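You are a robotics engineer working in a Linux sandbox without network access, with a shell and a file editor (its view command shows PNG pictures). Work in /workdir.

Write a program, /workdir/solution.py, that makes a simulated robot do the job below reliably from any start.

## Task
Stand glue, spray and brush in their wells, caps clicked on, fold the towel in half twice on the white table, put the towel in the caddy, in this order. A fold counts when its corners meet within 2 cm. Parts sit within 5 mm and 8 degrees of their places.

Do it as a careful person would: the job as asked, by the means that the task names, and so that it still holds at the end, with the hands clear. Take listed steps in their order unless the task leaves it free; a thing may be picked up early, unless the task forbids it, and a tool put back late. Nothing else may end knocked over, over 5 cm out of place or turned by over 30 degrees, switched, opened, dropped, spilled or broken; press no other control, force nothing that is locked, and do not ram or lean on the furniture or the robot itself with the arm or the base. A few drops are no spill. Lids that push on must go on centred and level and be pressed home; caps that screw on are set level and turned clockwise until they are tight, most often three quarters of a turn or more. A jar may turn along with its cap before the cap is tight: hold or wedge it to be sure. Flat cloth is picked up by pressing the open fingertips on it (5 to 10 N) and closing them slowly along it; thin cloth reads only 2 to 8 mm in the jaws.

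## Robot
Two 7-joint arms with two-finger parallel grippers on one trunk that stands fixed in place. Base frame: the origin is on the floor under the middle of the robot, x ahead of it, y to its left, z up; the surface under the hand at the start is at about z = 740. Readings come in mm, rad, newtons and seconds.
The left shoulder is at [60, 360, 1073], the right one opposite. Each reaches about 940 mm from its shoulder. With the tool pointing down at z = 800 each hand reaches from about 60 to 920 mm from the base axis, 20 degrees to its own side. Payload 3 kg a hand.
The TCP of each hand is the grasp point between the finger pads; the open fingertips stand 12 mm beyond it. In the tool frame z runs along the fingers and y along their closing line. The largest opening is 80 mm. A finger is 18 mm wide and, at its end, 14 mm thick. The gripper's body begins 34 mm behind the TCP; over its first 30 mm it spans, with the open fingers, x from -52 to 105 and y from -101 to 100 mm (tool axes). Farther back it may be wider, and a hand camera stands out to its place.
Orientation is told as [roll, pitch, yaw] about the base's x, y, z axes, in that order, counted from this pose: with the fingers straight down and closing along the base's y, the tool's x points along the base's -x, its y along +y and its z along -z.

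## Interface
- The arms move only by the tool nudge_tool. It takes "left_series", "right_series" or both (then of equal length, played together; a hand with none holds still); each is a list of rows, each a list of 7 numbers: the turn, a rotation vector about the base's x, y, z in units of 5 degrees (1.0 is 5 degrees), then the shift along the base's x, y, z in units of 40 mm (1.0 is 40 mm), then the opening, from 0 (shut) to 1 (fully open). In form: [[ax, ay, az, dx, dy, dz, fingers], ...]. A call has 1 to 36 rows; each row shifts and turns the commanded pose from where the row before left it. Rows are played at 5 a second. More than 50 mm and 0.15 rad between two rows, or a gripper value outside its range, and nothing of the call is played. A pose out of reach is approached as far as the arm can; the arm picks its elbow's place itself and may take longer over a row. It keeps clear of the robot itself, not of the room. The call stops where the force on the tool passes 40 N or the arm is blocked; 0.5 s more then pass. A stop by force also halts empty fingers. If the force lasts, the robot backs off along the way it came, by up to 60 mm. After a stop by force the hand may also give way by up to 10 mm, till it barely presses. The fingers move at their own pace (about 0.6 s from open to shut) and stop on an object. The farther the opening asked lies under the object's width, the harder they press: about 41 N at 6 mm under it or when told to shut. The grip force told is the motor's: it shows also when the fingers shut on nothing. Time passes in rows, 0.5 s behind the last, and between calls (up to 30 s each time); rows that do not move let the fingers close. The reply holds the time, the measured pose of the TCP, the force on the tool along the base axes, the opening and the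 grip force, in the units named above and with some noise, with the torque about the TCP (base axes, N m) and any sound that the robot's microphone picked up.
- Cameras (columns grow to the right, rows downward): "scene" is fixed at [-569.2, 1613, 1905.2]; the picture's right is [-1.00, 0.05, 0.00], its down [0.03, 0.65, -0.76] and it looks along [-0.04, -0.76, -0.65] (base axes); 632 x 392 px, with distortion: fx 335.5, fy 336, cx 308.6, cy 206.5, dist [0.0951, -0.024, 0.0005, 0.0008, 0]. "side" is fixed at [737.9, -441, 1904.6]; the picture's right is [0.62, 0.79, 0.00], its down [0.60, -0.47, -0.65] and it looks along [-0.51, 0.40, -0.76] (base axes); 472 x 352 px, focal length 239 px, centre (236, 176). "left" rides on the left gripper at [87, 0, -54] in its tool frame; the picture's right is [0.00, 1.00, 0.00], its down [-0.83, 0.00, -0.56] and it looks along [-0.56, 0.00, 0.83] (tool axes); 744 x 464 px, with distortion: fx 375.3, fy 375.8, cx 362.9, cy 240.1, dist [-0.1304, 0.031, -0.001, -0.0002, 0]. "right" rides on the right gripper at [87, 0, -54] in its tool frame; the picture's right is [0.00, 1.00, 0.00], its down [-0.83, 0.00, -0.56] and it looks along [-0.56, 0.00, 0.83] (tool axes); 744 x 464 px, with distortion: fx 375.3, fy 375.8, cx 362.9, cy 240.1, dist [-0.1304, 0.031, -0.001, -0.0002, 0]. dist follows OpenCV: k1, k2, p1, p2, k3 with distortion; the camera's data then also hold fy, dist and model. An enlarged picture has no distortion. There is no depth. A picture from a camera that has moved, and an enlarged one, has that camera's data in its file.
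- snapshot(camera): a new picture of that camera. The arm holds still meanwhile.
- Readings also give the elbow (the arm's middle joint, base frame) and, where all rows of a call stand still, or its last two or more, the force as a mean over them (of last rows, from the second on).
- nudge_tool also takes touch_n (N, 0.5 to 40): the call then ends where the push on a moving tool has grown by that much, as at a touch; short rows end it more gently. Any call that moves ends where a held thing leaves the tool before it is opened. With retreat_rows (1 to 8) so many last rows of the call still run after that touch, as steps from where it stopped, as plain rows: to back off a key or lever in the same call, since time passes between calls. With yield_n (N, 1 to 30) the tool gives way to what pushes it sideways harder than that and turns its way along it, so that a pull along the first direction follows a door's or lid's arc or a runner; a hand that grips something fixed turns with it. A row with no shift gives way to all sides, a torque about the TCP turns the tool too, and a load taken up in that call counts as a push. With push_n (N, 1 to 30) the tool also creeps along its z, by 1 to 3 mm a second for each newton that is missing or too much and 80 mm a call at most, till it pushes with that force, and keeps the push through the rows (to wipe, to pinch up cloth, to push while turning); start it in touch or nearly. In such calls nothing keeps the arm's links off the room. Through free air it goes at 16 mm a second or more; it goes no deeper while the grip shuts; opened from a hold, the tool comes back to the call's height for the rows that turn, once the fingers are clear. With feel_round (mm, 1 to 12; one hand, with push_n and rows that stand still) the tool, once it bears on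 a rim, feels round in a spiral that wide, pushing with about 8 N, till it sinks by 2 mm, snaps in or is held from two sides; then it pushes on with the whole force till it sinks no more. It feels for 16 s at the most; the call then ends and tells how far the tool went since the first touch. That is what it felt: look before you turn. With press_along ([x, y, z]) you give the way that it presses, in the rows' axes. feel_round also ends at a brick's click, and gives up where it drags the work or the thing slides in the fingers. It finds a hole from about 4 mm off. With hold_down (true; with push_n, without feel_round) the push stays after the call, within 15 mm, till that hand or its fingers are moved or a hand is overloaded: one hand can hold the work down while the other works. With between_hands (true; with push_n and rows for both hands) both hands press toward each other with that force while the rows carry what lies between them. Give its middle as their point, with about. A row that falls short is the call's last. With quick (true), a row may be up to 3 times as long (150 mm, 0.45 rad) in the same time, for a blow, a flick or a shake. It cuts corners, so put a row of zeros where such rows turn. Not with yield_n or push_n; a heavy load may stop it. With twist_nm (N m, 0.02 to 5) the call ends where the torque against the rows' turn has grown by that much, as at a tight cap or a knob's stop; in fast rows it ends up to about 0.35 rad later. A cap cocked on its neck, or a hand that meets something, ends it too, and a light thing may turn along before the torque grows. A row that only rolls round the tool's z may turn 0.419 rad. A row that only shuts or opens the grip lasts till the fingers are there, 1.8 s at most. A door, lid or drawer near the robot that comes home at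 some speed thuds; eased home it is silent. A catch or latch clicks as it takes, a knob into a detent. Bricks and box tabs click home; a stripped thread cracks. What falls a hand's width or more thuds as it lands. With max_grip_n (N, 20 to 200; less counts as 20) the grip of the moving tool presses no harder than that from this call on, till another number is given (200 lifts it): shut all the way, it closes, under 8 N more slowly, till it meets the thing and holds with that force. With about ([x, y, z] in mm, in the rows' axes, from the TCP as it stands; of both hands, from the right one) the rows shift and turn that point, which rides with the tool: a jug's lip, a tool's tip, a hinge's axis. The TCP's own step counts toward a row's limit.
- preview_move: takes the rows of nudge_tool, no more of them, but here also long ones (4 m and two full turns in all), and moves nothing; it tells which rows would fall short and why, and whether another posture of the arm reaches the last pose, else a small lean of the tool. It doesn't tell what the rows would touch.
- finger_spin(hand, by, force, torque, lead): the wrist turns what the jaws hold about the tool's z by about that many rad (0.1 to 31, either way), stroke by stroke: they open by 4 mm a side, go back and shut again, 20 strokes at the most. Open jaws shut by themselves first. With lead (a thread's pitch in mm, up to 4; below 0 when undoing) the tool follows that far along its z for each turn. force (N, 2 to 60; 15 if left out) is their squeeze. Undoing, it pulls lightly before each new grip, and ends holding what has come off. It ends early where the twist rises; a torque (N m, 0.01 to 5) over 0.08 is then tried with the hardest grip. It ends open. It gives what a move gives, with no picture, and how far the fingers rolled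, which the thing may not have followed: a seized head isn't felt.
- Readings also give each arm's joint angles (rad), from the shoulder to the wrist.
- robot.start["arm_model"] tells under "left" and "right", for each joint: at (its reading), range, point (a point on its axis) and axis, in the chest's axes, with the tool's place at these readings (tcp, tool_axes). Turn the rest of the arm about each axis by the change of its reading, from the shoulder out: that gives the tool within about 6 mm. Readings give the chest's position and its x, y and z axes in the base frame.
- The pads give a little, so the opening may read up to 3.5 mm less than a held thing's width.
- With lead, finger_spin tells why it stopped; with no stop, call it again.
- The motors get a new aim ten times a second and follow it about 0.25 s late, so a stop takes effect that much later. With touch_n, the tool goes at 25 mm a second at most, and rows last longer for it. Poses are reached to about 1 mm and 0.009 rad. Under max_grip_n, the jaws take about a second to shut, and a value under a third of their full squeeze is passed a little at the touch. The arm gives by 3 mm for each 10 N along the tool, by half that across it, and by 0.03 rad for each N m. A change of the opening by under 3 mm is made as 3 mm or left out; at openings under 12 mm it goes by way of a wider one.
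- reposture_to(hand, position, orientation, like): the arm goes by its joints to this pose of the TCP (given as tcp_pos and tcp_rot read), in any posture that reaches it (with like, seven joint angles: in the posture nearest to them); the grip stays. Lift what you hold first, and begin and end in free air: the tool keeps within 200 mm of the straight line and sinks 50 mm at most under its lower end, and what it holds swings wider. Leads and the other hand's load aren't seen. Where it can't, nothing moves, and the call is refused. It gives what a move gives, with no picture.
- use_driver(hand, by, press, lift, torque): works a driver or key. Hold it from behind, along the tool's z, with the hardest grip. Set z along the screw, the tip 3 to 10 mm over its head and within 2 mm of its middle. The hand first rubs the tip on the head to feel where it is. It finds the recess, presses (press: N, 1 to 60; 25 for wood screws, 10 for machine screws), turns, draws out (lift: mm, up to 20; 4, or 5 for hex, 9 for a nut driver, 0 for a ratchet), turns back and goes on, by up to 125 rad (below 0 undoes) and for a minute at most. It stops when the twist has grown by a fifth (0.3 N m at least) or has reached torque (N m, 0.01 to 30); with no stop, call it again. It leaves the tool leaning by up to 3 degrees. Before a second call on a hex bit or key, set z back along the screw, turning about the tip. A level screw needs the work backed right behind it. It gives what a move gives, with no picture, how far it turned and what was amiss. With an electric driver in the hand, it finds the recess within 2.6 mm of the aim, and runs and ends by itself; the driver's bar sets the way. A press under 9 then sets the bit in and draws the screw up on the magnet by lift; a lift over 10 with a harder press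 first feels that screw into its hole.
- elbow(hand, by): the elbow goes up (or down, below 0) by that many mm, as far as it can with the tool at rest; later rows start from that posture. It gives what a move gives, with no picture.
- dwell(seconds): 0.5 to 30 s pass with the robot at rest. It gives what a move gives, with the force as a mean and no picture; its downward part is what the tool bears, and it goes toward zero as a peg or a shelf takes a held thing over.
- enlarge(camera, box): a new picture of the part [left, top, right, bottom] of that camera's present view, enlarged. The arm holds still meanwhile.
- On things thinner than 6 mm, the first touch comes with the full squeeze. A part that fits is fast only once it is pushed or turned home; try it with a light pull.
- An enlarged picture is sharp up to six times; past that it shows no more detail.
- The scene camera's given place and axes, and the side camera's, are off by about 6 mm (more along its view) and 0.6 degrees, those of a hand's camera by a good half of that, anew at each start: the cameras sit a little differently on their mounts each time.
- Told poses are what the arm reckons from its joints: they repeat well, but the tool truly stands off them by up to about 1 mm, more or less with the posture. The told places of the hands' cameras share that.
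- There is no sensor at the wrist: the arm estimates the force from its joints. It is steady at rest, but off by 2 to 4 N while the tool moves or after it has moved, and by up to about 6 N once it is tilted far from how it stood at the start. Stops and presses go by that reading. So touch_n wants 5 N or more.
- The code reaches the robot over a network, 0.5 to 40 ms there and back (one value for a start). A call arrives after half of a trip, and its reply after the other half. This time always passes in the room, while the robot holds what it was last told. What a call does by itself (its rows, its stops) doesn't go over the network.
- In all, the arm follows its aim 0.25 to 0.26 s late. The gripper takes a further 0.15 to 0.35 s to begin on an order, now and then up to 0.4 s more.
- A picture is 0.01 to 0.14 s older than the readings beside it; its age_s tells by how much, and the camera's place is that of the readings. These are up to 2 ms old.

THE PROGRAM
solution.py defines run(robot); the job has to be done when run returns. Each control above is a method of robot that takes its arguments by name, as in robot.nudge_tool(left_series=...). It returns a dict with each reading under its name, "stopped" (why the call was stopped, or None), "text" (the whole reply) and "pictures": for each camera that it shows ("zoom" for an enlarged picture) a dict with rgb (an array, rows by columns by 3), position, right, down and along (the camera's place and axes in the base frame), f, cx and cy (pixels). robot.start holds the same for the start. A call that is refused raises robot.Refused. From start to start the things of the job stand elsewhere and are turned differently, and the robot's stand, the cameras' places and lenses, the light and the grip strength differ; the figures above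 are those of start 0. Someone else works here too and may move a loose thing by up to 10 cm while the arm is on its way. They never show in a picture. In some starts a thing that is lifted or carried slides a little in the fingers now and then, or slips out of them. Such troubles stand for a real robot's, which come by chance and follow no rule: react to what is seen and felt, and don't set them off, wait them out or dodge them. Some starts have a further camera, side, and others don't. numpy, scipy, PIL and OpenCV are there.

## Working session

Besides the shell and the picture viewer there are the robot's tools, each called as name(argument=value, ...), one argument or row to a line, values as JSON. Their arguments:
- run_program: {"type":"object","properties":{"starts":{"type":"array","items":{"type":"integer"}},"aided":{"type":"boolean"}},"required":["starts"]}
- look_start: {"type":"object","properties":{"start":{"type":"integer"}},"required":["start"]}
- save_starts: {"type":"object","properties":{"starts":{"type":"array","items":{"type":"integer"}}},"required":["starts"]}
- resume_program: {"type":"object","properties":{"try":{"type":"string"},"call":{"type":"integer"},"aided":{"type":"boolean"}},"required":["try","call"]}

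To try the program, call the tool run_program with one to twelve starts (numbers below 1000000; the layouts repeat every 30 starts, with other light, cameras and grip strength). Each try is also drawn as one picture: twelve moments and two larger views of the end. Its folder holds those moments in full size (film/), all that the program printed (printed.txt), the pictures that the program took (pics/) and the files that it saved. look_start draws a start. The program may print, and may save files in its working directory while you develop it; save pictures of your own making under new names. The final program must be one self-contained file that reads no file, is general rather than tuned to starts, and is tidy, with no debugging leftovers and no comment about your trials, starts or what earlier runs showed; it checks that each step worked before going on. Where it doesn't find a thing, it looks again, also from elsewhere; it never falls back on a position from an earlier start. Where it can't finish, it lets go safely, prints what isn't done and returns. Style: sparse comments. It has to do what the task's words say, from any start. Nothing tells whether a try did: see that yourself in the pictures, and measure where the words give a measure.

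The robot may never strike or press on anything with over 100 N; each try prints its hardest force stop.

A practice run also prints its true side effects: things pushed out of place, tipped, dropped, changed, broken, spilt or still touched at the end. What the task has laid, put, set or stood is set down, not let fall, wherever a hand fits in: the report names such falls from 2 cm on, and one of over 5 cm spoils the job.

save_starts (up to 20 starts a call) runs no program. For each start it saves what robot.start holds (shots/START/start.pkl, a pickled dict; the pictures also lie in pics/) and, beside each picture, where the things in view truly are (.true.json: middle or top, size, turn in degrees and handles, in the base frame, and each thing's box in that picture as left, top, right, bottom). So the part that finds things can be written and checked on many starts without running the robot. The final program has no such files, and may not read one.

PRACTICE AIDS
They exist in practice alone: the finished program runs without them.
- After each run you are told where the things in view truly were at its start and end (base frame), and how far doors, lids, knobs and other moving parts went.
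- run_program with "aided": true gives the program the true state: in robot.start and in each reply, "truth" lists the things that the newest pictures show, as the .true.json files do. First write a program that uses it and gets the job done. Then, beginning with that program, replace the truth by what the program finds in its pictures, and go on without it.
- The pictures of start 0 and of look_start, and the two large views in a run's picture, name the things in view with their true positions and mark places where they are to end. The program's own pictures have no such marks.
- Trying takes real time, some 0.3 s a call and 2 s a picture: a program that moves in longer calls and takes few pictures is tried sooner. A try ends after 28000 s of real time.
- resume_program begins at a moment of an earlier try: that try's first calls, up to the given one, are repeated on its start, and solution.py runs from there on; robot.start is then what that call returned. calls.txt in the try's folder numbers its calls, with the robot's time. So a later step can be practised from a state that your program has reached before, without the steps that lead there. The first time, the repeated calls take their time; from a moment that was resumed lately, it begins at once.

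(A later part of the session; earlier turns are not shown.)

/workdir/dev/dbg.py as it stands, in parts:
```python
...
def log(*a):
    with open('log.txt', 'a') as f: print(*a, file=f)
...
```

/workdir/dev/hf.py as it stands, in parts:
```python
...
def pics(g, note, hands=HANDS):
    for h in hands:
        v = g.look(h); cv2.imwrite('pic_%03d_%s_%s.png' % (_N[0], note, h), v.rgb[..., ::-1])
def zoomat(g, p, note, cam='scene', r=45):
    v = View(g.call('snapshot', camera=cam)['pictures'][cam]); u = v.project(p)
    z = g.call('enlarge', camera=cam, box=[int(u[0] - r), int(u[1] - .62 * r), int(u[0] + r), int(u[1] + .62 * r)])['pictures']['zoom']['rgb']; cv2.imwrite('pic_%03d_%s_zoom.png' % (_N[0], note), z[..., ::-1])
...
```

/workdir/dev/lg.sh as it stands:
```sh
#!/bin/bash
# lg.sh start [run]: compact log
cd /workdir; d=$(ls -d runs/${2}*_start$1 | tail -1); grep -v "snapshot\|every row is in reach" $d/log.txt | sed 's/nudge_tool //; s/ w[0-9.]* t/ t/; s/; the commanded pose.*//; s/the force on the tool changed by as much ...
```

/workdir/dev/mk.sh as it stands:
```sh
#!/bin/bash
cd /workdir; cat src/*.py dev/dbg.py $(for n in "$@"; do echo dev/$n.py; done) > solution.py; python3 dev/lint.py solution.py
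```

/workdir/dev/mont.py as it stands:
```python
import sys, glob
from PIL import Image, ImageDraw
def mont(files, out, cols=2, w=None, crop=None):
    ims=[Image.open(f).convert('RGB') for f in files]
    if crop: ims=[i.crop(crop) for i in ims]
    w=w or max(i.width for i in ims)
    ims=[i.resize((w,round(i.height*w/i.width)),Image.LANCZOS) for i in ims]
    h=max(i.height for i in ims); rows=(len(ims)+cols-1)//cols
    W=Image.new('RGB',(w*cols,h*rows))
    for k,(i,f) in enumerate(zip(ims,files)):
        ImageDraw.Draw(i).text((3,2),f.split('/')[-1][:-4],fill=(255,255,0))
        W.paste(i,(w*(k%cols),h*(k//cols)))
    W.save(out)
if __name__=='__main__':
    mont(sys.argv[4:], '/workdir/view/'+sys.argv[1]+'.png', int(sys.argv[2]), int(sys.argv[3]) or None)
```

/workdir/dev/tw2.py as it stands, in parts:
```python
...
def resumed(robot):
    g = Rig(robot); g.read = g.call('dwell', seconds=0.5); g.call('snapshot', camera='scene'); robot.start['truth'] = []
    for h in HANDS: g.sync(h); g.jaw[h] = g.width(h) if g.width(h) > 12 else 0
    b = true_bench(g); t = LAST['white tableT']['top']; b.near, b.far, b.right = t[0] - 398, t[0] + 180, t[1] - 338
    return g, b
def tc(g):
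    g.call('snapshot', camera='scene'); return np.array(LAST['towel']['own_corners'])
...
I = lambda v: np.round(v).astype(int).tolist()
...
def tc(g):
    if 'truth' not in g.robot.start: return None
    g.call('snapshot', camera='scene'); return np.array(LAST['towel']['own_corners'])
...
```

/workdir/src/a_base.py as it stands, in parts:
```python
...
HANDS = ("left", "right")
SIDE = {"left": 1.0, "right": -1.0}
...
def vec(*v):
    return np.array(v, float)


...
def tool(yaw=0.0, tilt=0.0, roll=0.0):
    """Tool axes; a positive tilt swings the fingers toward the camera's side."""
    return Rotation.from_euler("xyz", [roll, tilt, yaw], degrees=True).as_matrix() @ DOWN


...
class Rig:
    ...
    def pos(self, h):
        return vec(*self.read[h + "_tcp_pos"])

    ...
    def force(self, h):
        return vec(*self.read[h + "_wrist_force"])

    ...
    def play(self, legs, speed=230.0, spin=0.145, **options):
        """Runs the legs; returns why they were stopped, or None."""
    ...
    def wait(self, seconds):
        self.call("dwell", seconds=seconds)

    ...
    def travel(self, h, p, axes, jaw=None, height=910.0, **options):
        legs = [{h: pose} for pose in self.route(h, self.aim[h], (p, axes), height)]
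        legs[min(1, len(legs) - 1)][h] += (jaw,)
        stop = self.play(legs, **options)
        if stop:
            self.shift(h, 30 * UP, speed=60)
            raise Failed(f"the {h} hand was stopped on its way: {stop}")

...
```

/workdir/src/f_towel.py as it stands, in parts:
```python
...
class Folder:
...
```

run_program(
  starts=[1,2,4,5,6,7,12,14],
  aided=true,
)

```text
start 1: the program ran to its end; ended at 264 s after 143 calls; force stops 0; side effects: none; picture: runs/063_start1/film.png
truly, at the start (base frame, mm): glue stick middle [380.0, 237.0, 786.0], turned 127.0 degrees; bed spray middle [453.0, 139.0, 792.0], turned 127.0 degrees; nozzle brush middle [512.0, 257.0, 752.0], turned -143.0 degrees; glue cap middle [501.0, 175.0, 757.0], turned 127.0 degrees; spray cap middle [428.0, 273.0, 760.0], turned 127.0 degrees; towel middle [453.0, -236.0, 766.0], its own corners [[401.0, -241.0, 749.0], [463.0, -329.0, 748.0], [393.0, -293.0, 767.0], [478.0, -121.0, 741.0]], 20% lying open; white table top [646.0, -233.0, 740.0], turned -90.0 degrees; caddy top [461.0, 220.0, 744.0], turned 127.0 degrees; fan carrier middle [636.0, 589.0, 764.0], turned 0.0 degrees; caddy middle [437.0, 202.0, 756.0], turned 127.0 degrees
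truly, at the end (base frame, mm): glue stick middle [380.0, 237.0, 786.0], turned 127.0 degrees; bed spray middle [453.0, 139.0, 792.0], turned 127.0 degrees; nozzle brush middle [512.0, 257.0, 752.0], turned -143.0 degrees; glue cap middle [501.0, 175.0, 757.0], turned 127.0 degrees; spray cap middle [428.0, 273.0, 760.0], turned 127.0 degrees; towel middle [560.0, -249.0, 745.0], its own corners [[623.0, -168.0, 742.0], [627.0, -205.0, 746.0], [641.0, -204.0, 741.0], [640.0, -176.0, 742.0]], 27% lying open; white table top [646.0, -233.0, 740.0], turned -90.0 degrees; caddy top [461.0, 220.0, 744.0], turned 127.0 degrees; caddy middle [437.0, 202.0, 756.0], turned 127.0 degrees; winder leaflet middle [935.0, -343.0, 873.0], turned -90.0 degrees; fan carrier middle [636.0, 589.0, 764.0], turned 0.0 degrees

start 2: the program crashed; ended at 271 s after 149 calls; force stops 0; side effects: none; picture: runs/063_start2/film.png
truly, at the start (base frame, mm): glue stick middle [455.0, 82.0, 786.0], turned -133.0 degrees; bed spray middle [538.0, 171.0, 792.0], turned -133.0 degrees; nozzle brush middle [412.0, 208.0, 752.0], turned -43.0 degrees; glue cap middle [495.0, 212.0, 757.0], turned -133.0 degrees; spray cap middle [411.0, 123.0, 760.0], turned -133.0 degrees; towel middle [454.0, -276.0, 763.0], its own corners [[396.0, -277.0, 752.0], [459.0, -368.0, 749.0], [410.0, -301.0, 795.0], [470.0, -143.0, 741.0]], 25% lying open; white table top [646.0, -333.0, 740.0], turned -90.0 degrees; caddy top [457.0, 165.0, 744.0], turned -133.0 degrees; caddy middle [479.0, 144.0, 756.0], turned -133.0 degrees; fan carrier middle [636.0, 489.0, 764.0], turned 0.0 degrees; winder leaflet middle [935.0, -443.0, 873.0], turned -90.0 degrees; box leaflet middle [935.0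, 7.0, 873.0], turned -90.0 degrees
truly, at the end (base frame, mm): glue stick middle [455.0, 82.0, 786.0], turned -133.0 degrees; bed spray middle [538.0, 171.0, 792.0], turned -133.0 degrees; nozzle brush middle [412.0, 208.0, 752.0], turned -43.0 degrees; glue cap middle [495.0, 212.0, 757.0], turned -133.0 degrees; spray cap middle [411.0, 123.0, 760.0], turned -133.0 degrees; towel middle [570.0, -314.0, 742.0], its own corners [[670.0, -471.0, 744.0], [447.0, -468.0, 741.0], [453.0, -153.0, 741.0], [682.0, -176.0, 748.0]], 85% lying open; white table top [646.0, -333.0, 740.0], turned -90.0 degrees; caddy top [457.0, 165.0, 744.0], turned -133.0 degrees; winder leaflet middle [935.0, -443.0, 873.0], turned -90.0 degrees; box leaflet middle [935.0, 7.0, 873.0], turned -90.0 degrees; caddy middle [479.0, 144.0, 756.0], turned -133.0 degrees; teal t-shirt middle [750.0, -802.0, 775.0], its own corners (two of the hem, then the upper outer ends) [[775.0, -862.0, 741.0], [727.0, -811.0, 741.0], [761.0, -694.0, 741.0], [789.0, -778.0, 741.0]], the middle of its top edge [772.0, -786.0, 816.0], 17% lying open; folded teal t-shirt middle [470.0, -787.0, 750.0], turned -91.0 degrees; folded teal t-shirt middle [461.0, -791.0, 771.0], turned -89.0 degrees
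Traceback (most recent call last):
  File "solution.py", line 1305, in run
    s = f.spread(); log('FLAT at call', _N[0])
  File "solution.py", line 1105, in spread
    raise Failed("the towel could not be spread out")
<run_path>.Failed: the towel could not be spread out

start 4: the program crashed; ended at 122 s after 70 calls; force stops 0; side effects: none; picture: runs/063_start4/film.png
truly, at the start (base frame, mm): glue stick middle [444.0, 26.0, 786.0], turned -97.0 degrees; bed spray middle [459.0, 147.0, 792.0], turned -97.0 degrees; nozzle brush middle [335.0, 102.0, 752.0], turned -7.0 degrees; spray cap middle [384.0, 33.0, 760.0], turned -97.0 degrees; towel middle [459.0, -289.0, 765.0], its own corners [[409.0, -304.0, 744.0], [484.0, -377.0, 757.0], [405.0, -321.0, 810.0], [448.0, -155.0, 741.0]], 23% lying open; white table top [646.0, -333.0, 740.0], turned -90.0 degrees; caddy top [397.0, 94.0, 744.0], turned -97.0 degrees; fan carrier middle [636.0, 489.0, 764.0], turned 0.0 degrees; caddy middle [427.0, 90.0, 756.0], turned -97.0 degrees
truly, at the end (base frame, mm): glue stick middle [444.0, 26.0, 786.0], turned -97.0 degrees; bed spray middle [459.0, 147.0, 792.0], turned -97.0 degrees; nozzle brush middle [335.0, 102.0, 752.0], turned -7.0 degrees; glue cap middle [400.0, 154.0, 757.0], turned -97.0 degrees; spray cap middle [384.0, 33.0, 760.0], turned -97.0 degrees; towel middle [568.0, -322.0, 742.0], its own corners [[525.0, -165.0, 741.0], [524.0, -479.0, 741.0], [491.0, -476.0, 741.0], [494.0, -166.0, 742.0]], 50% lying open; white table top [646.0, -333.0, 740.0], turned -90.0 degrees; caddy top [397.0, 94.0, 744.0], turned -97.0 degrees; winder leaflet middle [935.0, -443.0, 873.0], turned -90.0 degrees; caddy middle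 [427.0, 90.0, 756.0], turned -97.0 degrees; box leaflet middle [935.0, 7.0, 873.0], turned -90.0 degrees
Traceback (most recent call last):
  File "solution.py", line 1308, in run
    if not f.second_fold(s): return
           ~~~~~~~~~~~~~^^^
  File "solution.py", line 1147, in second_fold
    if not self.nip(poses, FULL):
           ~~~~~~~~^^^^^^^^^^^^^
  File "solution.py", line 989, in nip
    self.press(poses, jaw, force)
    ~~~~~~~~~~^^^^^^^^^^^^^^^^^^^
  File "solution.py", line 977, in press
    rig.travel(h, at(poses[h][0], 830), poses[h][1], jaw, height=890)
    ~~~~~~~~~~^^^^^^^^^^^^^^^^^^^^^^^^^^^^^^^^^^^^^^^^^^^^^^^^^^^^^^^
  File "solution.py", line 240, in travel
    raise Failed(f"the {h} hand was stopped on its way: {stop}")
<run_path>.Failed: the left hand was stopped on its way: out of reach

start 5: the program crashed; ended at 149 s after 88 calls; force stops 0; side effects: none; picture: runs/063_start5/film.png
truly, at the start (base frame, mm): glue stick middle [456.0, 385.0, 786.0], turned 141.0 degrees; bed spray middle [551.0, 309.0, 792.0], turned 141.0 degrees; nozzle brush middle [578.0, 438.0, 752.0], turned -129.0 degrees; glue cap middle [589.0, 356.0, 757.0], turned 141.0 degrees; spray cap middle [493.0, 432.0, 760.0], turned 141.0 degrees; towel middle [531.0, -126.0, 766.0], its own corners [[486.0, -145.0, 741.0], [560.0, -223.0, 745.0], [467.0, -179.0, 744.0], [519.0, -8.0, 741.0]], 19% lying open; white table top [696.0, -183.0, 740.0], turned -90.0 degrees; caddy top [539.0, 390.0, 744.0], turned 141.0 degrees; caddy middle [520.0, 366.0, 756.0], turned 141.0 degrees; fan carrier middle [686.0, 639.0, 764.0], turned 0.0 degrees
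truly, at the end (base frame, mm): glue stick middle [456.0, 385.0, 786.0], turned 141.0 degrees; bed spray middle [551.0, 309.0, 792.0], turned 141.0 degrees; nozzle brush middle [578.0, 438.0, 752.0], turned -129.0 degrees; glue cap middle [589.0, 356.0, 757.0], turned 141.0 degrees; spray cap middle [493.0, 432.0, 760.0], turned 141.0 degrees; towel middle [566.0, -106.0, 743.0], its own corners [[493.0, -264.0, 741.0], [494.0, -266.0, 741.0], [496.0, 52.0, 741.0], [491.0, 53.0, 741.0]], 50% lying open; white table top [696.0, -183.0, 740.0], turned -90.0 degrees; caddy top [539.0, 390.0, 744.0], turned 141.0 degrees; caddy middle [520.0, 366.0, 756.0], turned 141.0 degrees; winder leaflet middle [985.0, -293.0, 873.0], turned -90.0 degrees; box leaflet middle [985.0, 157.0, 873.0], turned -90.0 degrees
Traceback (most recent call last):
  File "solution.py", line 1308, in run
    if not f.second_fold(s): return
           ~~~~~~~~~~~~~^^^
  File "solution.py", line 1147, in second_fold
    if not self.nip(poses, FULL):
           ~~~~~~~~^^^^^^^^^^^^^
  File "solution.py", line 989, in nip
    self.press(poses, jaw, force)
    ~~~~~~~~~~^^^^^^^^^^^^^^^^^^^
  File "solution.py", line 977, in press
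    rig.travel(h, at(poses[h][0], 830), poses[h][1], jaw, height=890)
    ~~~~~~~~~~^^^^^^^^^^^^^^^^^^^^^^^^^^^^^^^^^^^^^^^^^^^^^^^^^^^^^^^
  File "solution.py", line 240, in travel
    raise Failed(f"the {h} hand was stopped on its way: {stop}")
<run_path>.Failed: the left hand was stopped on its way: out of reach

start 6: the program crashed; ended at 266 s after 150 calls; force stops 0; side effects: none; picture: runs/063_start6/film.png
truly, at the start (base frame, mm): glue stick middle [499.0, 169.0, 786.0], turned 84.0 degrees; bed spray middle [487.0, 48.0, 792.0], turned 84.0 degrees; nozzle brush middle [610.0, 95.0, 752.0], turned 174.0 degrees; glue cap middle [547.0, 42.0, 757.0], turned 84.0 degrees; spray cap middle [559.0, 163.0, 760.0], turned 84.0 degrees; towel middle [477.0, -239.0, 763.0], its own corners [[431.0, -235.0, 741.0], [445.0, -327.0, 760.0], [438.0, -352.0, 768.0], [549.0, -146.0, 741.0]], 23% lying open; white table top [696.0, -283.0, 740.0], turned -90.0 degrees; caddy top [548.0, 102.0, 744.0], turned 84.0 degrees; caddy middle [518.0, 105.0, 756.0], turned 84.0 degrees; fan carrier middle [686.0, 539.0, 764.0], turned 0.0 degrees
truly, at the end (base frame, mm): glue stick middle [499.0, 169.0, 786.0], turned 84.0 degrees; bed spray middle [487.0, 48.0, 792.0], turned 84.0 degrees; nozzle brush middle [610.0, 95.0, 752.0], turned 174.0 degrees; glue cap middle [547.0, 42.0, 757.0], turned 84.0 degrees; spray cap middle [559.0, 163.0, 760.0], turned 84.0 degrees; towel middle [572.0, -281.0, 743.0], its own corners [[651.0, -124.0, 746.0], [679.0, -408.0, 760.0], [449.0, -437.0, 741.0], [452.0, -133.0, 742.0]], 82% lying open; white table top [696.0, -283.0, 740.0], turned -90.0 degrees; caddy top [548.0, 102.0, 744.0], turned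 84.0 degrees; winder leaflet middle [985.0, -393.0, 873.0], turned -90.0 degrees; caddy middle [518.0, 105.0, 756.0], turned 84.0 degrees; teal t-shirt middle [800.0, -752.0, 775.0], its own corners (two of the hem, then the upper outer ends) [[824.0, -812.0, 741.0], [777.0, -762.0, 741.0], [810.0, -645.0, 741.0], [839.0, -728.0, 741.0]], the middle of its top edge [822.0, -736.0, 816.0], 17% lying open; box leaflet middle [985.0, 57.0, 873.0], turned -90.0 degrees; folded teal t-shirt middle [519.0, -737.0, 750.0], turned -91.0 degrees; folded teal t-shirt middle [511.0, -741.0, 771.0], turned -89.0 degrees
Traceback (most recent call last):
  File "solution.py", line 1305, in run
    s = f.spread(); log('FLAT at call', _N[0])
  File "solution.py", line 1105, in spread
    raise Failed("the towel could not be spread out")
<run_path>.Failed: the towel could not be spread out

start 7: the program crashed; ended at 156 s after 94 calls; force stops 0; side effects: none; picture: runs/063_start7/film.png
truly, at the start (base frame, mm): glue stick middle [396.0, 247.0, 786.0], turned 165.0 degrees; bed spray middle [513.0, 215.0, 792.0], turned 165.0 degrees; nozzle brush middle [487.0, 345.0, 752.0], turned -105.0 degrees; glue cap middle [529.0, 273.0, 757.0], turned 165.0 degrees; spray cap middle [411.0, 305.0, 760.0], turned 165.0 degrees; towel middle [466.0, -181.0, 764.0], its own corners [[390.0, -194.0, 743.0], [476.0, -263.0, 741.0], [424.0, -212.0, 795.0], [479.0, -82.0, 741.0]], 23% lying open; white table top [646.0, -183.0, 740.0], turned -90.0 degrees; caddy top [470.0, 284.0, 744.0], turned 165.0 degrees; caddy middle [462.0, 255.0, 756.0], turned 165.0 degrees
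truly, at the end (base frame, mm): glue stick middle [396.0, 247.0, 786.0], turned 165.0 degrees; bed spray middle [513.0, 215.0, 792.0], turned 165.0 degrees; nozzle brush middle [487.0, 345.0, 752.0], turned -105.0 degrees; glue cap middle [529.0, 273.0, 757.0], turned 165.0 degrees; spray cap middle [411.0, 305.0, 760.0], turned 165.0 degrees; towel middle [566.0, -198.0, 744.0], its own corners [[489.0, -352.0, 748.0], [527.0, -354.0, 741.0], [495.0, -42.0, 744.0], [491.0, -40.0, 746.0]], 49% lying open; white table top [646.0, -183.0, 740.0], turned -90.0 degrees; caddy top [470.0, 284.0, 744.0], turned 165.0 degrees; winder leaflet middle [935.0, -293.0, 873.0], turned -90.0 degrees; caddy middle [462.0, 255.0, 756.0], turned 165.0 degrees
Traceback (most recent call last):
  File "solution.py", line 1308, in run
    if not f.second_fold(s): return
           ~~~~~~~~~~~~~^^^
  File "solution.py", line 1147, in second_fold
    if not self.nip(poses, FULL):
           ~~~~~~~~^^^^^^^^^^^^^
  File "solution.py", line 989, in nip
    self.press(poses, jaw, force)
    ~~~~~~~~~~^^^^^^^^^^^^^^^^^^^
  File "solution.py", line 977, in press
    rig.travel(h, at(poses[h][0], 830), poses[h][1], jaw, height=890)
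    ~~~~~~~~~~^^^^^^^^^^^^^^^^^^^^^^^^^^^^^^^^^^^^^^^^^^^^^^^^^^^^^^^
  File "solution.py", line 240, in travel
    raise Failed(f"the {h} hand was stopped on its way: {stop}")
<run_path>.Failed: the left hand was stopped on its way: out of reach

start 12: the program crashed; ended at 239 s after 133 calls; force stops 0; side effects: none; picture: runs/063_start12/film.png
truly, at the start (base frame, mm): glue stick middle [477.0, 154.0, 786.0], turned -128.0 degrees; bed spray middle [551.0, 250.0, 792.0], turned -128.0 degrees; nozzle brush middle [422.0, 275.0, 752.0], turned -38.0 degrees; glue cap middle [504.0, 287.0, 757.0], turned -128.0 degrees; spray cap middle [429.0, 190.0, 760.0], turned -128.0 degrees; towel middle [514.0, -253.0, 767.0], its own corners [[471.0, -273.0, 744.0], [550.0, -341.0, 757.0], [459.0, -308.0, 757.0], [521.0, -135.0, 741.0]], 19% lying open; white table top [696.0, -283.0, 740.0], turned -90.0 degrees; caddy top [471.0, 236.0, 744.0], turned -128.0 degrees; caddy middle [495.0, 218.0, 756.0], turned -128.0 degrees; box leaflet middle [985.0, 57.0, 873.0], turned -90.0 degrees; winder leaflet middle [985.0, -393.0, 873.0], turned -90.0 degrees
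truly, at the end (base frame, mm): glue stick middle [477.0, 154.0, 786.0], turned -128.0 degrees; bed spray middle [551.0, 250.0, 792.0], turned -128.0 degrees; nozzle brush middle [422.0, 275.0, 752.0], turned -38.0 degrees; glue cap middle [504.0, 287.0, 757.0], turned -128.0 degrees; spray cap middle [429.0, 190.0, 760.0], turned -128.0 degrees; towel middle [543.0, -242.0, 742.0], its own corners [[703.0, -390.0, 741.0], [687.0, -85.0, 757.0], [384.0, -86.0, 741.0], [415.0, -364.0, 741.0]], 97% lying open; white table top [696.0, -283.0, 740.0], turned -90.0 degrees; caddy top [471.0, 236.0, 744.0], turned -128.0 degrees; winder leaflet middle [985.0, -393.0, 873.0], turned -90.0 degrees; box leaflet middle [985.0, 57.0, 873.0], turned -90.0 degrees; caddy middle [495.0, 218.0, 756.0], turned -128.0 degrees; teal t-shirt middle [800.0, -752.0, 775.0], its own corners (two of the hem, then the upper outer ends) [[824.0, -812.0, 741.0], [777.0, -762.0, 741.0], [810.0, -645.0, 741.0], [839.0, -728.0, 741.0]], the middle of its top edge [822.0, -736.0, 816.0], 17% lying open; folded teal t-shirt middle [519.0, -737.0, 750.0], turned -91.0 degrees; folded teal t-shirt middle [511.0, -741.0, 771.0], turned -89.0 degrees
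Traceback (most recent call last):
  File "solution.py", line 1305, in run
    s = f.spread(); log('FLAT at call', _N[0])
  File "solution.py", line 1100, in spread
    sheet = self.look()
  File "solution.py", line 956, in look
    self.stand_by("left")
    ~~~~~~~~~~~~~^^^^^^^^
  File "solution.py", line 953, in stand_by
    self.rig.travel(h, p, tool(-90 * SIDE[h]), FULL, height=930)
    ~~~~~~~~~~~~~~~^^^^^^^^^^^^^^^^^^^^^^^^^^^^^^^^^^^^^^^^^^^^^
  File "solution.py", line 240, in travel
    raise Failed(f"the {h} hand was stopped on its way: {stop}")
<run_path>.Failed: the left hand was stopped on its way: out of reach

start 14: the program crashed; ended at 269 s after 156 calls; force stops 0; side effects: none; picture: runs/063_start14/film.png
truly, at the start (base frame, mm): glue stick middle [600.0, 228.0, 786.0], turned 69.0 degrees; bed spray middle [556.0, 114.0, 792.0], turned 69.0 degrees; nozzle brush middle [688.0, 127.0, 752.0], turned 159.0 degrees; glue cap middle [612.0, 93.0, 757.0], turned 69.0 degrees; spray cap middle [656.0, 206.0, 760.0], turned 69.0 degrees; towel middle [466.0, -280.0, 767.0], its own corners [[411.0, -286.0, 742.0], [461.0, -381.0, 743.0], [428.0, -291.0, 805.0], [494.0, -153.0, 741.0]], 22% lying open; white table top [646.0, -233.0, 740.0], turned -90.0 degrees; caddy top [629.0, 150.0, 744.0], turned 69.0 degrees; caddy middle [601.0, 161.0, 756.0], turned 69.0 degrees; winder leaflet middle [935.0, -343.0, 873.0], turned -90.0 degrees; fan carrier middle [636.0, 589.0, 764.0], turned 0.0 degrees; box leaflet middle [935.0, 107.0, 873.0], turned -90.0 degrees
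truly, at the end (base frame, mm): glue stick middle [600.0, 228.0, 786.0], turned 69.0 degrees; bed spray middle [556.0, 114.0, 792.0], turned 69.0 degrees; nozzle brush middle [688.0, 127.0, 752.0], turned 159.0 degrees; glue cap middle [612.0, 93.0, 757.0], turned 69.0 degrees; spray cap middle [656.0, 206.0, 760.0], turned 69.0 degrees; towel middle [584.0, -175.0, 744.0], its own corners [[629.0, -90.0, 750.0], [662.0, -331.0, 748.0], [424.0, -295.0, 741.0], [516.0, -24.0, 743.0]], 70% lying open; white table top [646.0, -233.0, 740.0], turned -90.0 degrees; caddy top [629.0, 150.0, 744.0], turned 69.0 degrees; winder leaflet middle [935.0, -343.0, 873.0], turned -90.0 degrees; box leaflet middle [935.0, 107.0, 873.0], turned -90.0 degrees; caddy middle [601.0, 161.0, 756.0], turned 69.0 degrees; teal t-shirt middle [750.0, -702.0, 775.0], its own corners (two of the hem, then the upper outer ends) [[775.0, -762.0, 741.0], [727.0, -711.0, 741.0], [761.0, -594.0, 741.0], [789.0, -678.0, 741.0]], the middle of its top edge [772.0, -686.0, 816.0], 17% lying open; folded teal t-shirt middle [470.0, -687.0, 750.0], turned -91.0 degrees; folded teal t-shirt middle [461.0, -691.0, 771.0], turned -89.0 degrees
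Traceback (most recent call last):
  File "solution.py", line 1305, in run
    s = f.spread(); log('FLAT at call', _N[0])
  File "solution.py", line 1105, in spread
    raise Failed("the towel could not be spread out")
<run_path>.Failed: the towel could not be spread out
```

```bash
cd /workdir; for s in 1 4 5 7; do echo "== $s"; grep -h "MID\|STRIP\|REL\|NIP\|out of reach" runs/063_start$s/log.txt | tail -n 11 | cut -c1-330; done; grep -h "out of reach" runs/063_start12/log.txt | cut -c1-400; python3 - <<'E'
import glob,sys
sys.path.insert(0,'dev')
from mont import mont
fs=[]
for s in (2,6,12,14):
    f=sorted(glob.glob(f'runs/063_start{s}/top_*.jpg')); fs+=(f+[f[-1]]*8)[:8]
mont(fs,'view/a.png',8,240)
E
```

```text
== 1
NIP {'l': 7.4, 'r': 7.8} [(2.5, 28.9), (2.5, 29.2)]
REL hang spread 315 / 315 [[-1, -161, 41], [0, -154, 39], [12, 154, 40], [0, 154, 38]] [2.5, 2.5]
REL laid spread 318 / 318 [[-8, -165, 1], [8, -151, 1], [24, 151, 1], [-8, 152, 1]] [2.5, 2.5]
STRIP top-bottom [[0, 0, 0], [0, 0, 0]]
STRIP at call 115
MID [572, -251, 0] 180 131 ([-66, 2, 741], [[495, -411, 741], [509, -397, 741], [526, -95, 741], [493, -94, 741]]) [True, True]
NIP {'l': 3.9, 'r': 3.1} [(6.1, 6.1), (3.6, 28.6)]
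#126 nudge_tool w7.8 t248.2 | L [680.8, -184.9, 929.4] r[0, -10, -90] F[-0.1, -5.4, -0.8] w4.4 g30 | R [691.1, -316.0, 931.3] r[0, -19, 90] F[-1.5, 2.2, -0.4] w3.6 g29 !! left hand out of reach, approached as far as the arm can: row 7 (row 7: the arm is stretched; short by 13.0 mm and 0.017 rad)
REL hang spread 24 / 24 [[-7, 13, 50], [-1, -10, 45], [1, -9, 46], [10, 9, 48]] [4.4, 3.6]
REL laid spread 40 / 40 [[-10, 22, 2], [-6, -15, 6], [6, -14, 1], [6, 14, 2]] [4.2, 3.6]
REL PACKET spread 40 / 40 [[-10, 22, 2], [-6, -15, 6], [8, -14, 1], [6, 14, 2]] [30.0, 29.6]
== 4
NIP {'l': 6.2, 'r': 7.2} [(2.8, 40.7), (2.0, 40.8)]
NIP {'l': 3.7, 'r': 4.4} [(2.4, 40.6), (2.0, 40.6)]
MID [539, -324, 0] 91 277 ([-3, 1, 750], [[682, -170, 759], [691, -475, 753], [384, -478, 741], [387, -170, 745]]) [True, True]
NIP {'l': 3.5, 'r': 8.4} [(2.4, 40.6), (2.4, 40.8)]
REL hang spread 312 / 312 [[8, 154, 41], [10, -152, 46], [-24, -156, 36], [-8, 152, 37]] [2.4, 2.4]
REL laid spread 315 / 315 [[16, 156, 1], [16, -158, 1], [-18, -155, 1], [-16, 155, 2]] [2.4, 2.4]
STRIP top-bottom [[-31, -1, 1], [0, 0, 0]]
STRIP at call 64
MID [571, -322, 0] 181 132 ([-62, 1, 741], [[525, -165, 741], [524, -479, 741], [491, -476, 741], [494, -166, 742]]) [False, True]
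#67 nudge_tool w4.0 t121.0 | L [496.8, -253.4, 902.1] r[1, -15, -10] F[-0.2, -0.8, 0.1] w80.0 g0 !! left hand out of reach, approached as far as the arm can: row 14 (row 14: the arm would meet the other arm; short by 30.0 mm and 0.07 rad)
#68 nudge_tool w1.0 t121.7 | L [496.8, -253.4, 902.2] r[1, -15, -10] F[-0.2, -0.8, 0.1] w80.0 g0 !! left hand out of reach, approached as far as the arm can: row 1 (row 1: the arm would meet the other arm; short by 10.0 mm and 0.0 rad)
== 5
NIP {'l': 5.5, 'r': 8.6} [(2.5, 7.8), (2.3, 34.6)]
NIP {'l': 5.2, 'r': 5.7} [(2.5, 35.1), (2.5, 35.5)]
MID [538, -108, 0] 90 284 ([-4, 1, 750], [[386, -266, 741], [685, -263, 759], [681, 51, 757], [381, 50, 741]]) [True, True]
NIP {'l': 11.2, 'r': 6.4} [(2.3, 34.9), (2.3, 35.8)]
REL hang spread 315 / 315 [[-14, -158, 38], [1, -156, 46], [4, 156, 43], [-1, 158, 41]] [2.3, 2.3]
REL laid spread 319 / 319 [[0, -158, 1], [0, -160, 1], [2, 158, 1], [-2, 159, 1]] [2.3, 2.3]
STRIP top-bottom [[0, 0, 0], [0, 0, 0]]
STRIP at call 81
MID [572, -108, 0] 179 133 ([-78, 1, 741], [[493, -264, 741], [494, -266, 741], [496, 52, 741], [491, 53, 741]]) [True, True]
#84 nudge_tool w1.9 t148.0 | L [489.1, -17.2, 915.8] r[0, -13, -21] F[0.8, 1.5, -0.6] w80.0 g0 !! left hand out of reach, approached as far as the arm can: row 10 (row 10: the arm would meet the other arm; short by 26.0 mm and 0.105 rad)
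#85 nudge_tool w0.4 t148.7 | L [488.9, -16.9, 917.0] r[0, -13, -21] F[1.0, 1.4, -1.6] w80.0 g0 !! left hand out of reach, approached as far as the arm can: row 1 (row 1: the arm would meet the other arm; short by 9.0 mm and 0.0 rad)
== 7
NIP {'l': 6.2, 'r': 3.8} [(3.0, 36.4), (2.3, 36.1)]
NIP {'l': 4.7, 'r': 4.9} [(2.3, 36.2), (2.3, 36.1)]
MID [547, -228, 0] 88 274 ([1, 5, 746], [[386, -372, 743], [695, -384, 755], [711, -78, 741], [400, -58, 746]]) [True, True]
NIP {'l': 11.1, 'r': 5.5} [(2.3, 35.4), (2.3, 36.0)]
REL hang spread 315 / 315 [[-16, -154, 34], [21, -158, 41], [8, 154, 34], [-8, 156, 33]] [2.3, 2.3]
REL laid spread 316 / 316 [[-4, -155, 7], [34, -157, 1], [2, 155, 4], [-2, 157, 6]] [2.3, 2.3]
STRIP top-bottom [[-4, 2, 2], [-38, 2, 7]]
STRIP at call 84
MID [569, -201, 0] 179 135 ([-69, 4, 745], [[489, -352, 748], [527, -354, 741], [495, -42, 744], [491, -40, 746]]) [True, True]
#87 nudge_tool w2.4 t155.4 | L [486.0, -89.6, 913.6] r[0, -13, -21] F[-1.6, 0.7, -0.9] w80.0 g0 !! left hand out of reach, approached as far as the arm can: row 10 (row 10: the arm would meet the other arm; short by 31.0 mm and 0.105 rad)
#88 nudge_tool w0.5 t156.2 | L [486.5, -89.3, 914.9] r[0, -13, -21] F[-2.6, 0.9, -0.8] w80.0 g0 !! left hand out of reach, approached as far as the arm can: row 1 (row 1: the arm would meet the other arm; short by 9.0 mm and 0.0 rad)
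#125 nudge_tool w0.9 t237.5 | L [683.6, -101.9, 830.0] r[0, 0, -90] F[-1.7, 0.2, 0.2] w30.4 g0 !! left hand out of reach, approached as far as the arm can: row 1 (row 1: the arm would meet the other arm; short by 20.0 mm and 0.0 rad)
#126 nudge_tool w0.7 t238.8 | L [684.1, -102.2, 830.3] r[0, 0, -90] F[-1.6, 0.1, -0.2] w79.7 g0 !! left hand out of reach, approached as far as the arm can: row 1 (row 1: the arm would meet the other arm; short by 10.0 mm and 0.0 rad)
```

View /workdir/view/a.png

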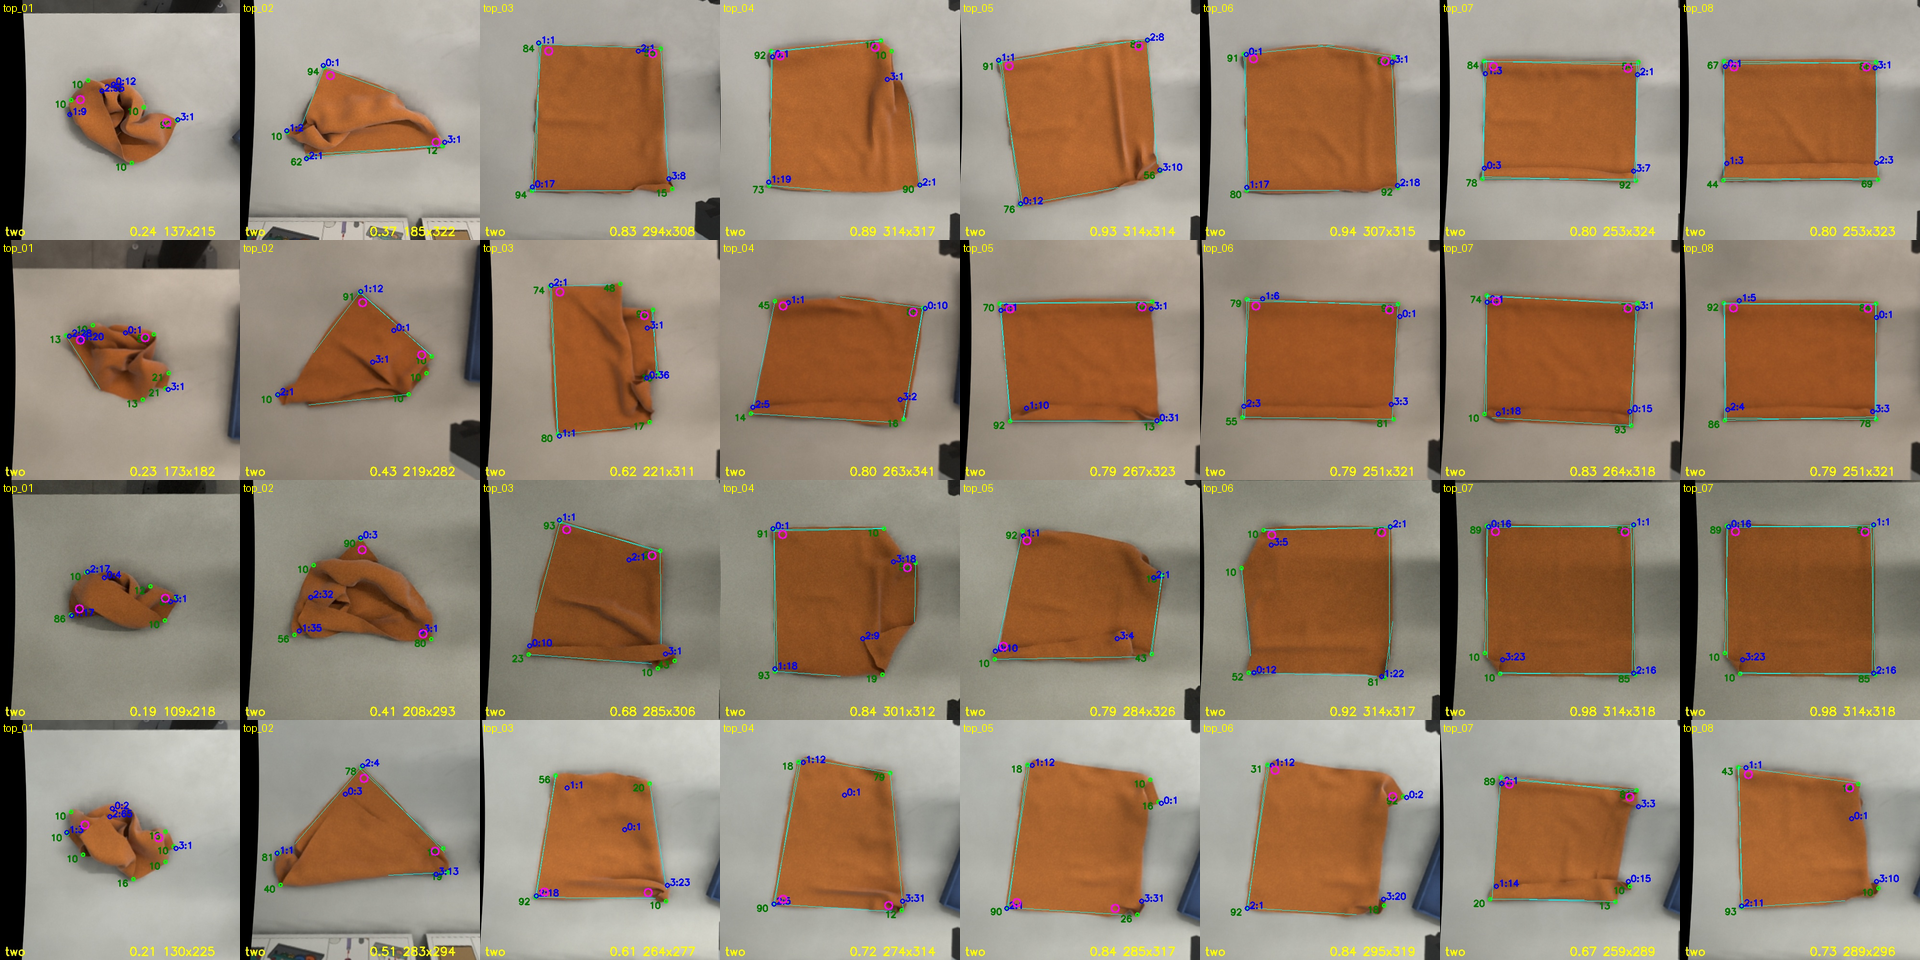

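```bash
cd /workdir; grep -h "at call" runs/063_start*/log.txt; cat > dev/e39.py <<'E'
def cz(g, note):
    c = tc(g); log('C', note, [I(q) for q in c], 'L', I(g.pos('left')), 'R', I(g.pos('right')), [round(g.force(h)[2]) for h in HANDS]); return c
def run(robot):
    g, b = resumed(robot); f = Folder(b)
    c = cz(g, 'start'); zoomat(g, c.mean(0), 'a', r=50)
    g.wait(30); c = cz(g, '30s'); g.wait(30); c = cz(g, '60s')
    far = sorted(sorted(c, key=lambda q: -q[0])[:2], key=lambda q: -q[1])
    def P(dx, z, jaw=None): return {h: (vec(q[0] + dx, q[1] - SIDE[h] * 12, z), tool(-90 * SIDE[h]), jaw) for h, q in zip(HANDS, far)}
    for h in ('right', 'left'): g.travel(h, P(-40, 830)[h][0], P(0, 0)[h][1], 0, height=890)
    pics(g, 'before')
    g.play([P(-25, 762)], speed=80); cz(g, 'behind')
    g.play([P(-5, 758)], speed=40); cz(g, 'pushed')
    g.play([P(5, 752)], speed=20); cz(g, 'pat')
    g.play([P(5, 830)], speed=80); cz(g, 'up')
    pics(g, 'after')
    g.wait(10); cz(g, '10s')
E
bash dev/mk.sh tw2 hf e39
```

```text
FLAT at call 94
STRIP at call 115
PACKET at call 138
FLAT at call 43
STRIP at call 64
FLAT at call 60
STRIP at call 81
FLAT at call 63
STRIP at call 84
```

resume_program(
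  try="063_start5",
  call=60,
  aided=true,
)

```text
start 5: the program ran to its end; ended at 195 s after 29 calls; force stops 0; side effects: none; picture: runs/064_start5/film.png
truly, at the start (base frame, mm): glue stick middle [456.0, 385.0, 786.0], turned 141.0 degrees; bed spray middle [551.0, 309.0, 792.0], turned 141.0 degrees; nozzle brush middle [578.0, 438.0, 752.0], turned -129.0 degrees; glue cap middle [589.0, 356.0, 757.0], turned 141.0 degrees; spray cap middle [493.0, 432.0, 760.0], turned 141.0 degrees; towel middle [531.0, -126.0, 766.0], its own corners [[486.0, -145.0, 741.0], [560.0, -223.0, 745.0], [467.0, -179.0, 744.0], [519.0, -8.0, 741.0]], 19% lying open; white table top [696.0, -183.0, 740.0], turned -90.0 degrees; caddy top [539.0, 390.0, 744.0], turned 141.0 degrees; caddy middle [520.0, 366.0, 756.0], turned 141.0 degrees; fan carrier middle [686.0, 639.0, 764.0], turned 0.0 degrees
truly, at the end (base frame, mm): glue stick middle [456.0, 385.0, 786.0], turned 141.0 degrees; bed spray middle [551.0, 309.0, 792.0], turned 141.0 degrees; nozzle brush middle [578.0, 438.0, 752.0], turned -129.0 degrees; glue cap middle [589.0, 356.0, 757.0], turned 141.0 degrees; spray cap middle [493.0, 432.0, 760.0], turned 141.0 degrees; towel middle [543.0, -107.0, 742.0], its own corners [[388.0, -266.0, 741.0], [701.0, -264.0, 751.0], [696.0, 51.0, 750.0], [383.0, 50.0, 741.0]], 98% lying open; white table top [696.0, -183.0, 740.0], turned -90.0 degrees; caddy top [539.0, 390.0, 744.0], turned 141.0 degrees; winder leaflet middle [985.0, -293.0, 873.0], turned -90.0 degrees; box leaflet middle [985.0, 157.0, 873.0], turned -90.0 degrees; caddy middle [520.0, 366.0, 756.0], turned 141.0 degrees; teal t-shirt middle [800.0, -652.0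, 775.0], its own corners (two of the hem, then the upper outer ends) [[825.0, -712.0, 741.0], [777.0, -661.0, 741.0], [811.0, -544.0, 741.0], [839.0, -628.0, 741.0]], the middle of its top edge [822.0, -636.0, 816.0], 17% lying open; folded teal t-shirt middle [520.0, -637.0, 750.0], turned -91.0 degrees; folded teal t-shirt middle [511.0, -641.0, 771.0], turned -89.0 degrees
```

```bash
cd /workdir; grep "^C " runs/064_start5/log.txt; python3 dev/mont.py a 3 620 runs/064_start5/pic_*
```

```text
C start [[386, -266, 741], [685, -263, 759], [681, 51, 757], [381, 50, 741]] L [431, 280, 1000] R [683, -244, 810] [-2, 0]
C 30s [[386, -266, 741], [685, -263, 759], [681, 51, 757], [381, 50, 741]] L [431, 280, 1000] R [683, -244, 810] [-2, 0]
C 60s [[386, -266, 741], [685, -263, 759], [681, 51, 757], [381, 50, 741]] L [431, 280, 1000] R [683, -244, 810] [-2, 0]
C behind [[386, -266, 741], [685, -263, 759], [681, 51, 757], [381, 50, 741]] L [656, 40, 762] R [660, -251, 762] [-1, 2]
C pushed [[386, -266, 741], [701, -263, 749], [696, 52, 746], [381, 50, 741]] L [676, 40, 758] R [680, -250, 758] [-3, 1]
C pat [[388, -266, 741], [706, -263, 741], [700, 51, 740], [383, 50, 741]] L [687, 40, 754] R [690, -251, 754] [3, 5]
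C up [[388, -266, 741], [701, -264, 751], [696, 51, 750], [383, 50, 741]] L [687, 40, 830] R [690, -251, 830] [-3, -1]
C 10s [[388, -266, 741], [701, -264, 751], [696, 51, 750], [383, 50, 741]] L [687, 40, 830] R [690, -251, 830] [-2, -1]
```

View /workdir/view/a.png

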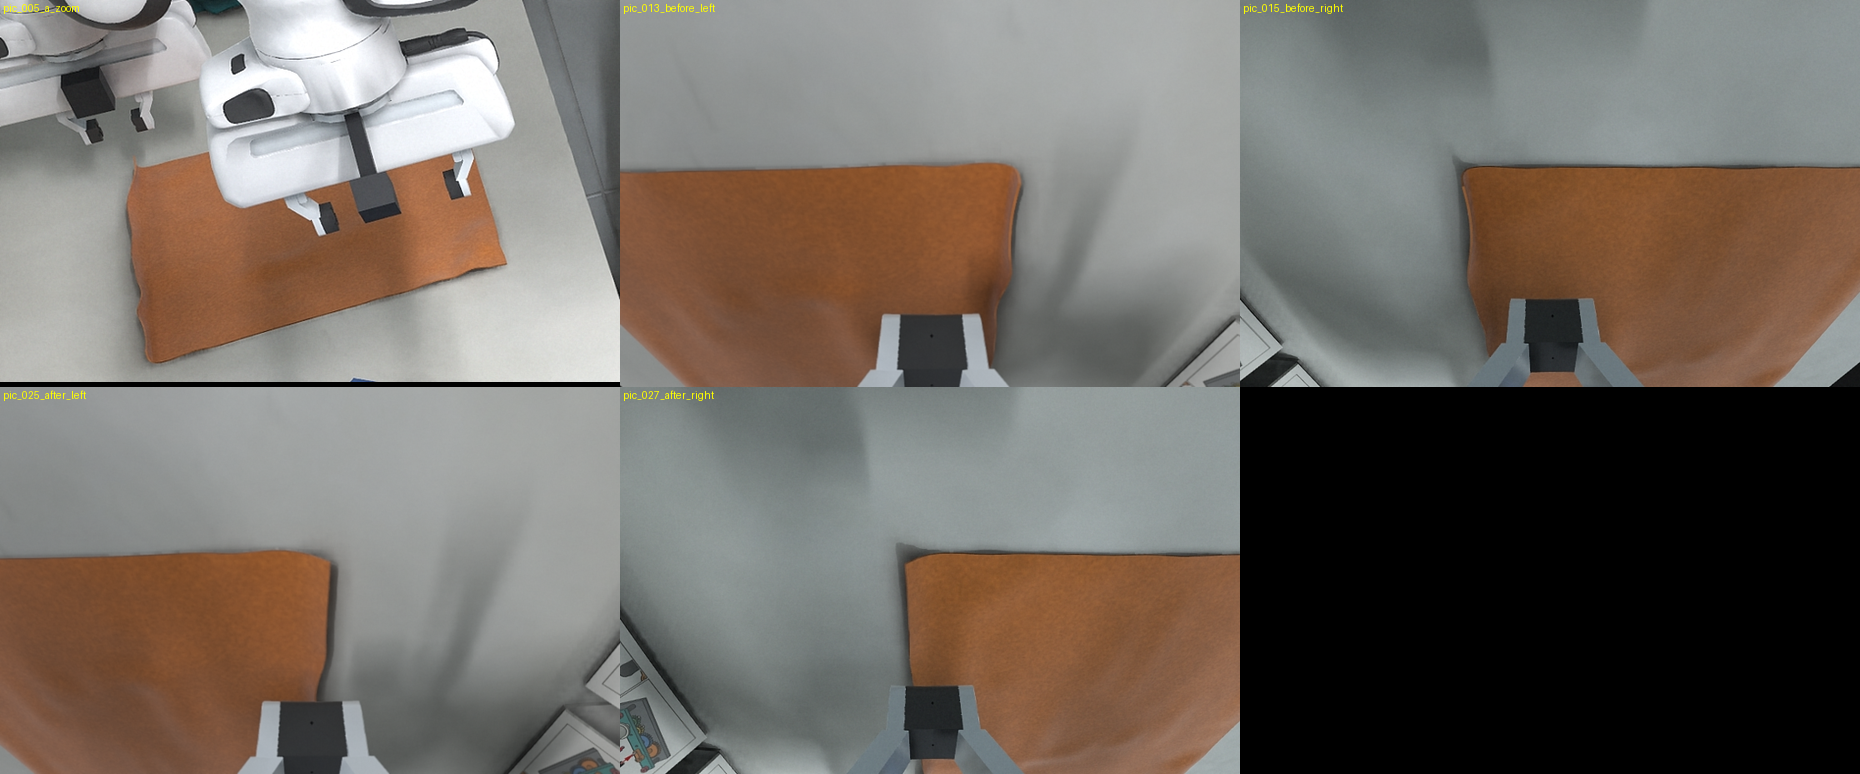

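```bash
cd /workdir; W=200 bash dev/lg.sh 12 063 | tail -n 16
```

```text
#113 t219.0 | L [400.6, -122.0, 830.2] r[1, 0, -86] F[0.7, 1.8, 1.1] w40.0 g0
#114 t220.1 | L [401.2, -121.1, 764.6] r[1, 0, -86] F[-0.8, 0.4, 1.2] w40.0 g0 | R [399.7, -392.6, 766.2] r[-1, 0, 90] F[1.6, 1.0, 0.3] w40.0 g0
#115 t221.0 | L [399.9, -122.3, 754.9] r[1, 0, -86] F[-0.9, 0.8, -0.1] w40.0 g0 | R [397.7, -392.1, 754.1] r[-1, 0, 90] F[1.8, 1.1, -0.4] w40.0 g0
#116 t221.8 | L [400.2, -122.3, 753.3] r[1, 0, -86] F[-0.8, 0.6, 3.3] w40.0 g0 | R [398.2, -391.6, 753.3] r[-1, 0, 90] F[1.8, 1.3, 3.2] w40.0 g0
#117 t223.1 | L [401.2, -122.5, 753.5] r[1, 0, -86] F[-0.4, 1.3, 4.6] w2.6 g41 | R [398.8, -391.8, 753.8] r[-1, 0, 90] F[3.5, 3.6, 5.3] w2.6 g41
#118 t224.2 | L [400.2, -122.3, 754.0] r[1, 1, -86] F[-0.5, 1.1, -0.4] w2.6 g41 | R [398.7, -391.7, 754.0] r[-1, 0, 90] F[2.3, 3.2, 0.3] w2.6 g42
NIP {'l': 2.1, 'r': 2.9} [(2.6, 40.9), (2.6, 41.9)]
#119 t226.5 | L [430.9, -83.0, 1059.2] r[0, 1, -90] F[0.9, 0.8, -0.3] w2.6 g40 | R [430.5, -354.5, 1060.2] r[0, 0, 90] F[1.6, 1.4, -2.2] w2.6 g42
#120 t227.6 | L [429.9, -79.5, 1059.6] r[0, 0, -90] F[0.4, -2.9, 0.0] w2.6 g41 | R [430.5, -356.5, 1060.7] r[0, 0, 90] F[1.6, 5.3, -0.8] w2.6 g41 !!  1 (left hand): TOUCH
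TAUT 270 277  1 (left hand): TOUCH
#121 t228.3 | L [430.8, -82.3, 1059.7] r[0, 0, -90] F[0.5, 0.4, 0.6] w2.6 g41 | R [429.6, -353.1, 1059.6] r[0, 0, 90] F[1.3, 1.5, -0.1] w2.6 g41
#122 t233.7 | L [662.7, -102.4, 768.2] r[0, 0, -90] F[-2.4, 0.3, 1.3] w2.6 g41 | R [661.6, -373.5, 768.3] r[0, 0, 90] F[-1.5, 3.0, -0.2] w2.6 g42
#123 t234.9 | L [662.8, -102.3, 767.8] r[0, 0, -90] F[-1.4, 0.5, 0.7] w30.4 g0 | R [661.8, -373.5, 768.2] r[0, 0, 90] F[-0.9, 2.8, -0.2] w30.4 g0
#124 t236.2 | L [683.8, -101.9, 809.8] r[0, 0, -90] F[0.5, 0.0, 0.6] w30.4 g0 | R [682.1, -373.3, 810.3] r[0, 0, 90] F[0.8, 2.9, -2.1] w30.4 g0
#125 t237.5 | L [683.6, -101.9, 830.0] r[0, 0, -90] F[-1.7, 0.2, 0.2] w30.4 g0 !! left hand out of reach, approached as far as the arm can: row 1 (row 1: the arm would meet the other arm; short by 20.
#126 t238.8 | L [684.1, -102.2, 830.3] r[0, 0, -90] F[-1.6, 0.1, -0.2] w79.7 g0 !! left hand out of reach, approached as far as the arm can: row 1 (row 1: the arm would meet the other arm; short by 10
```

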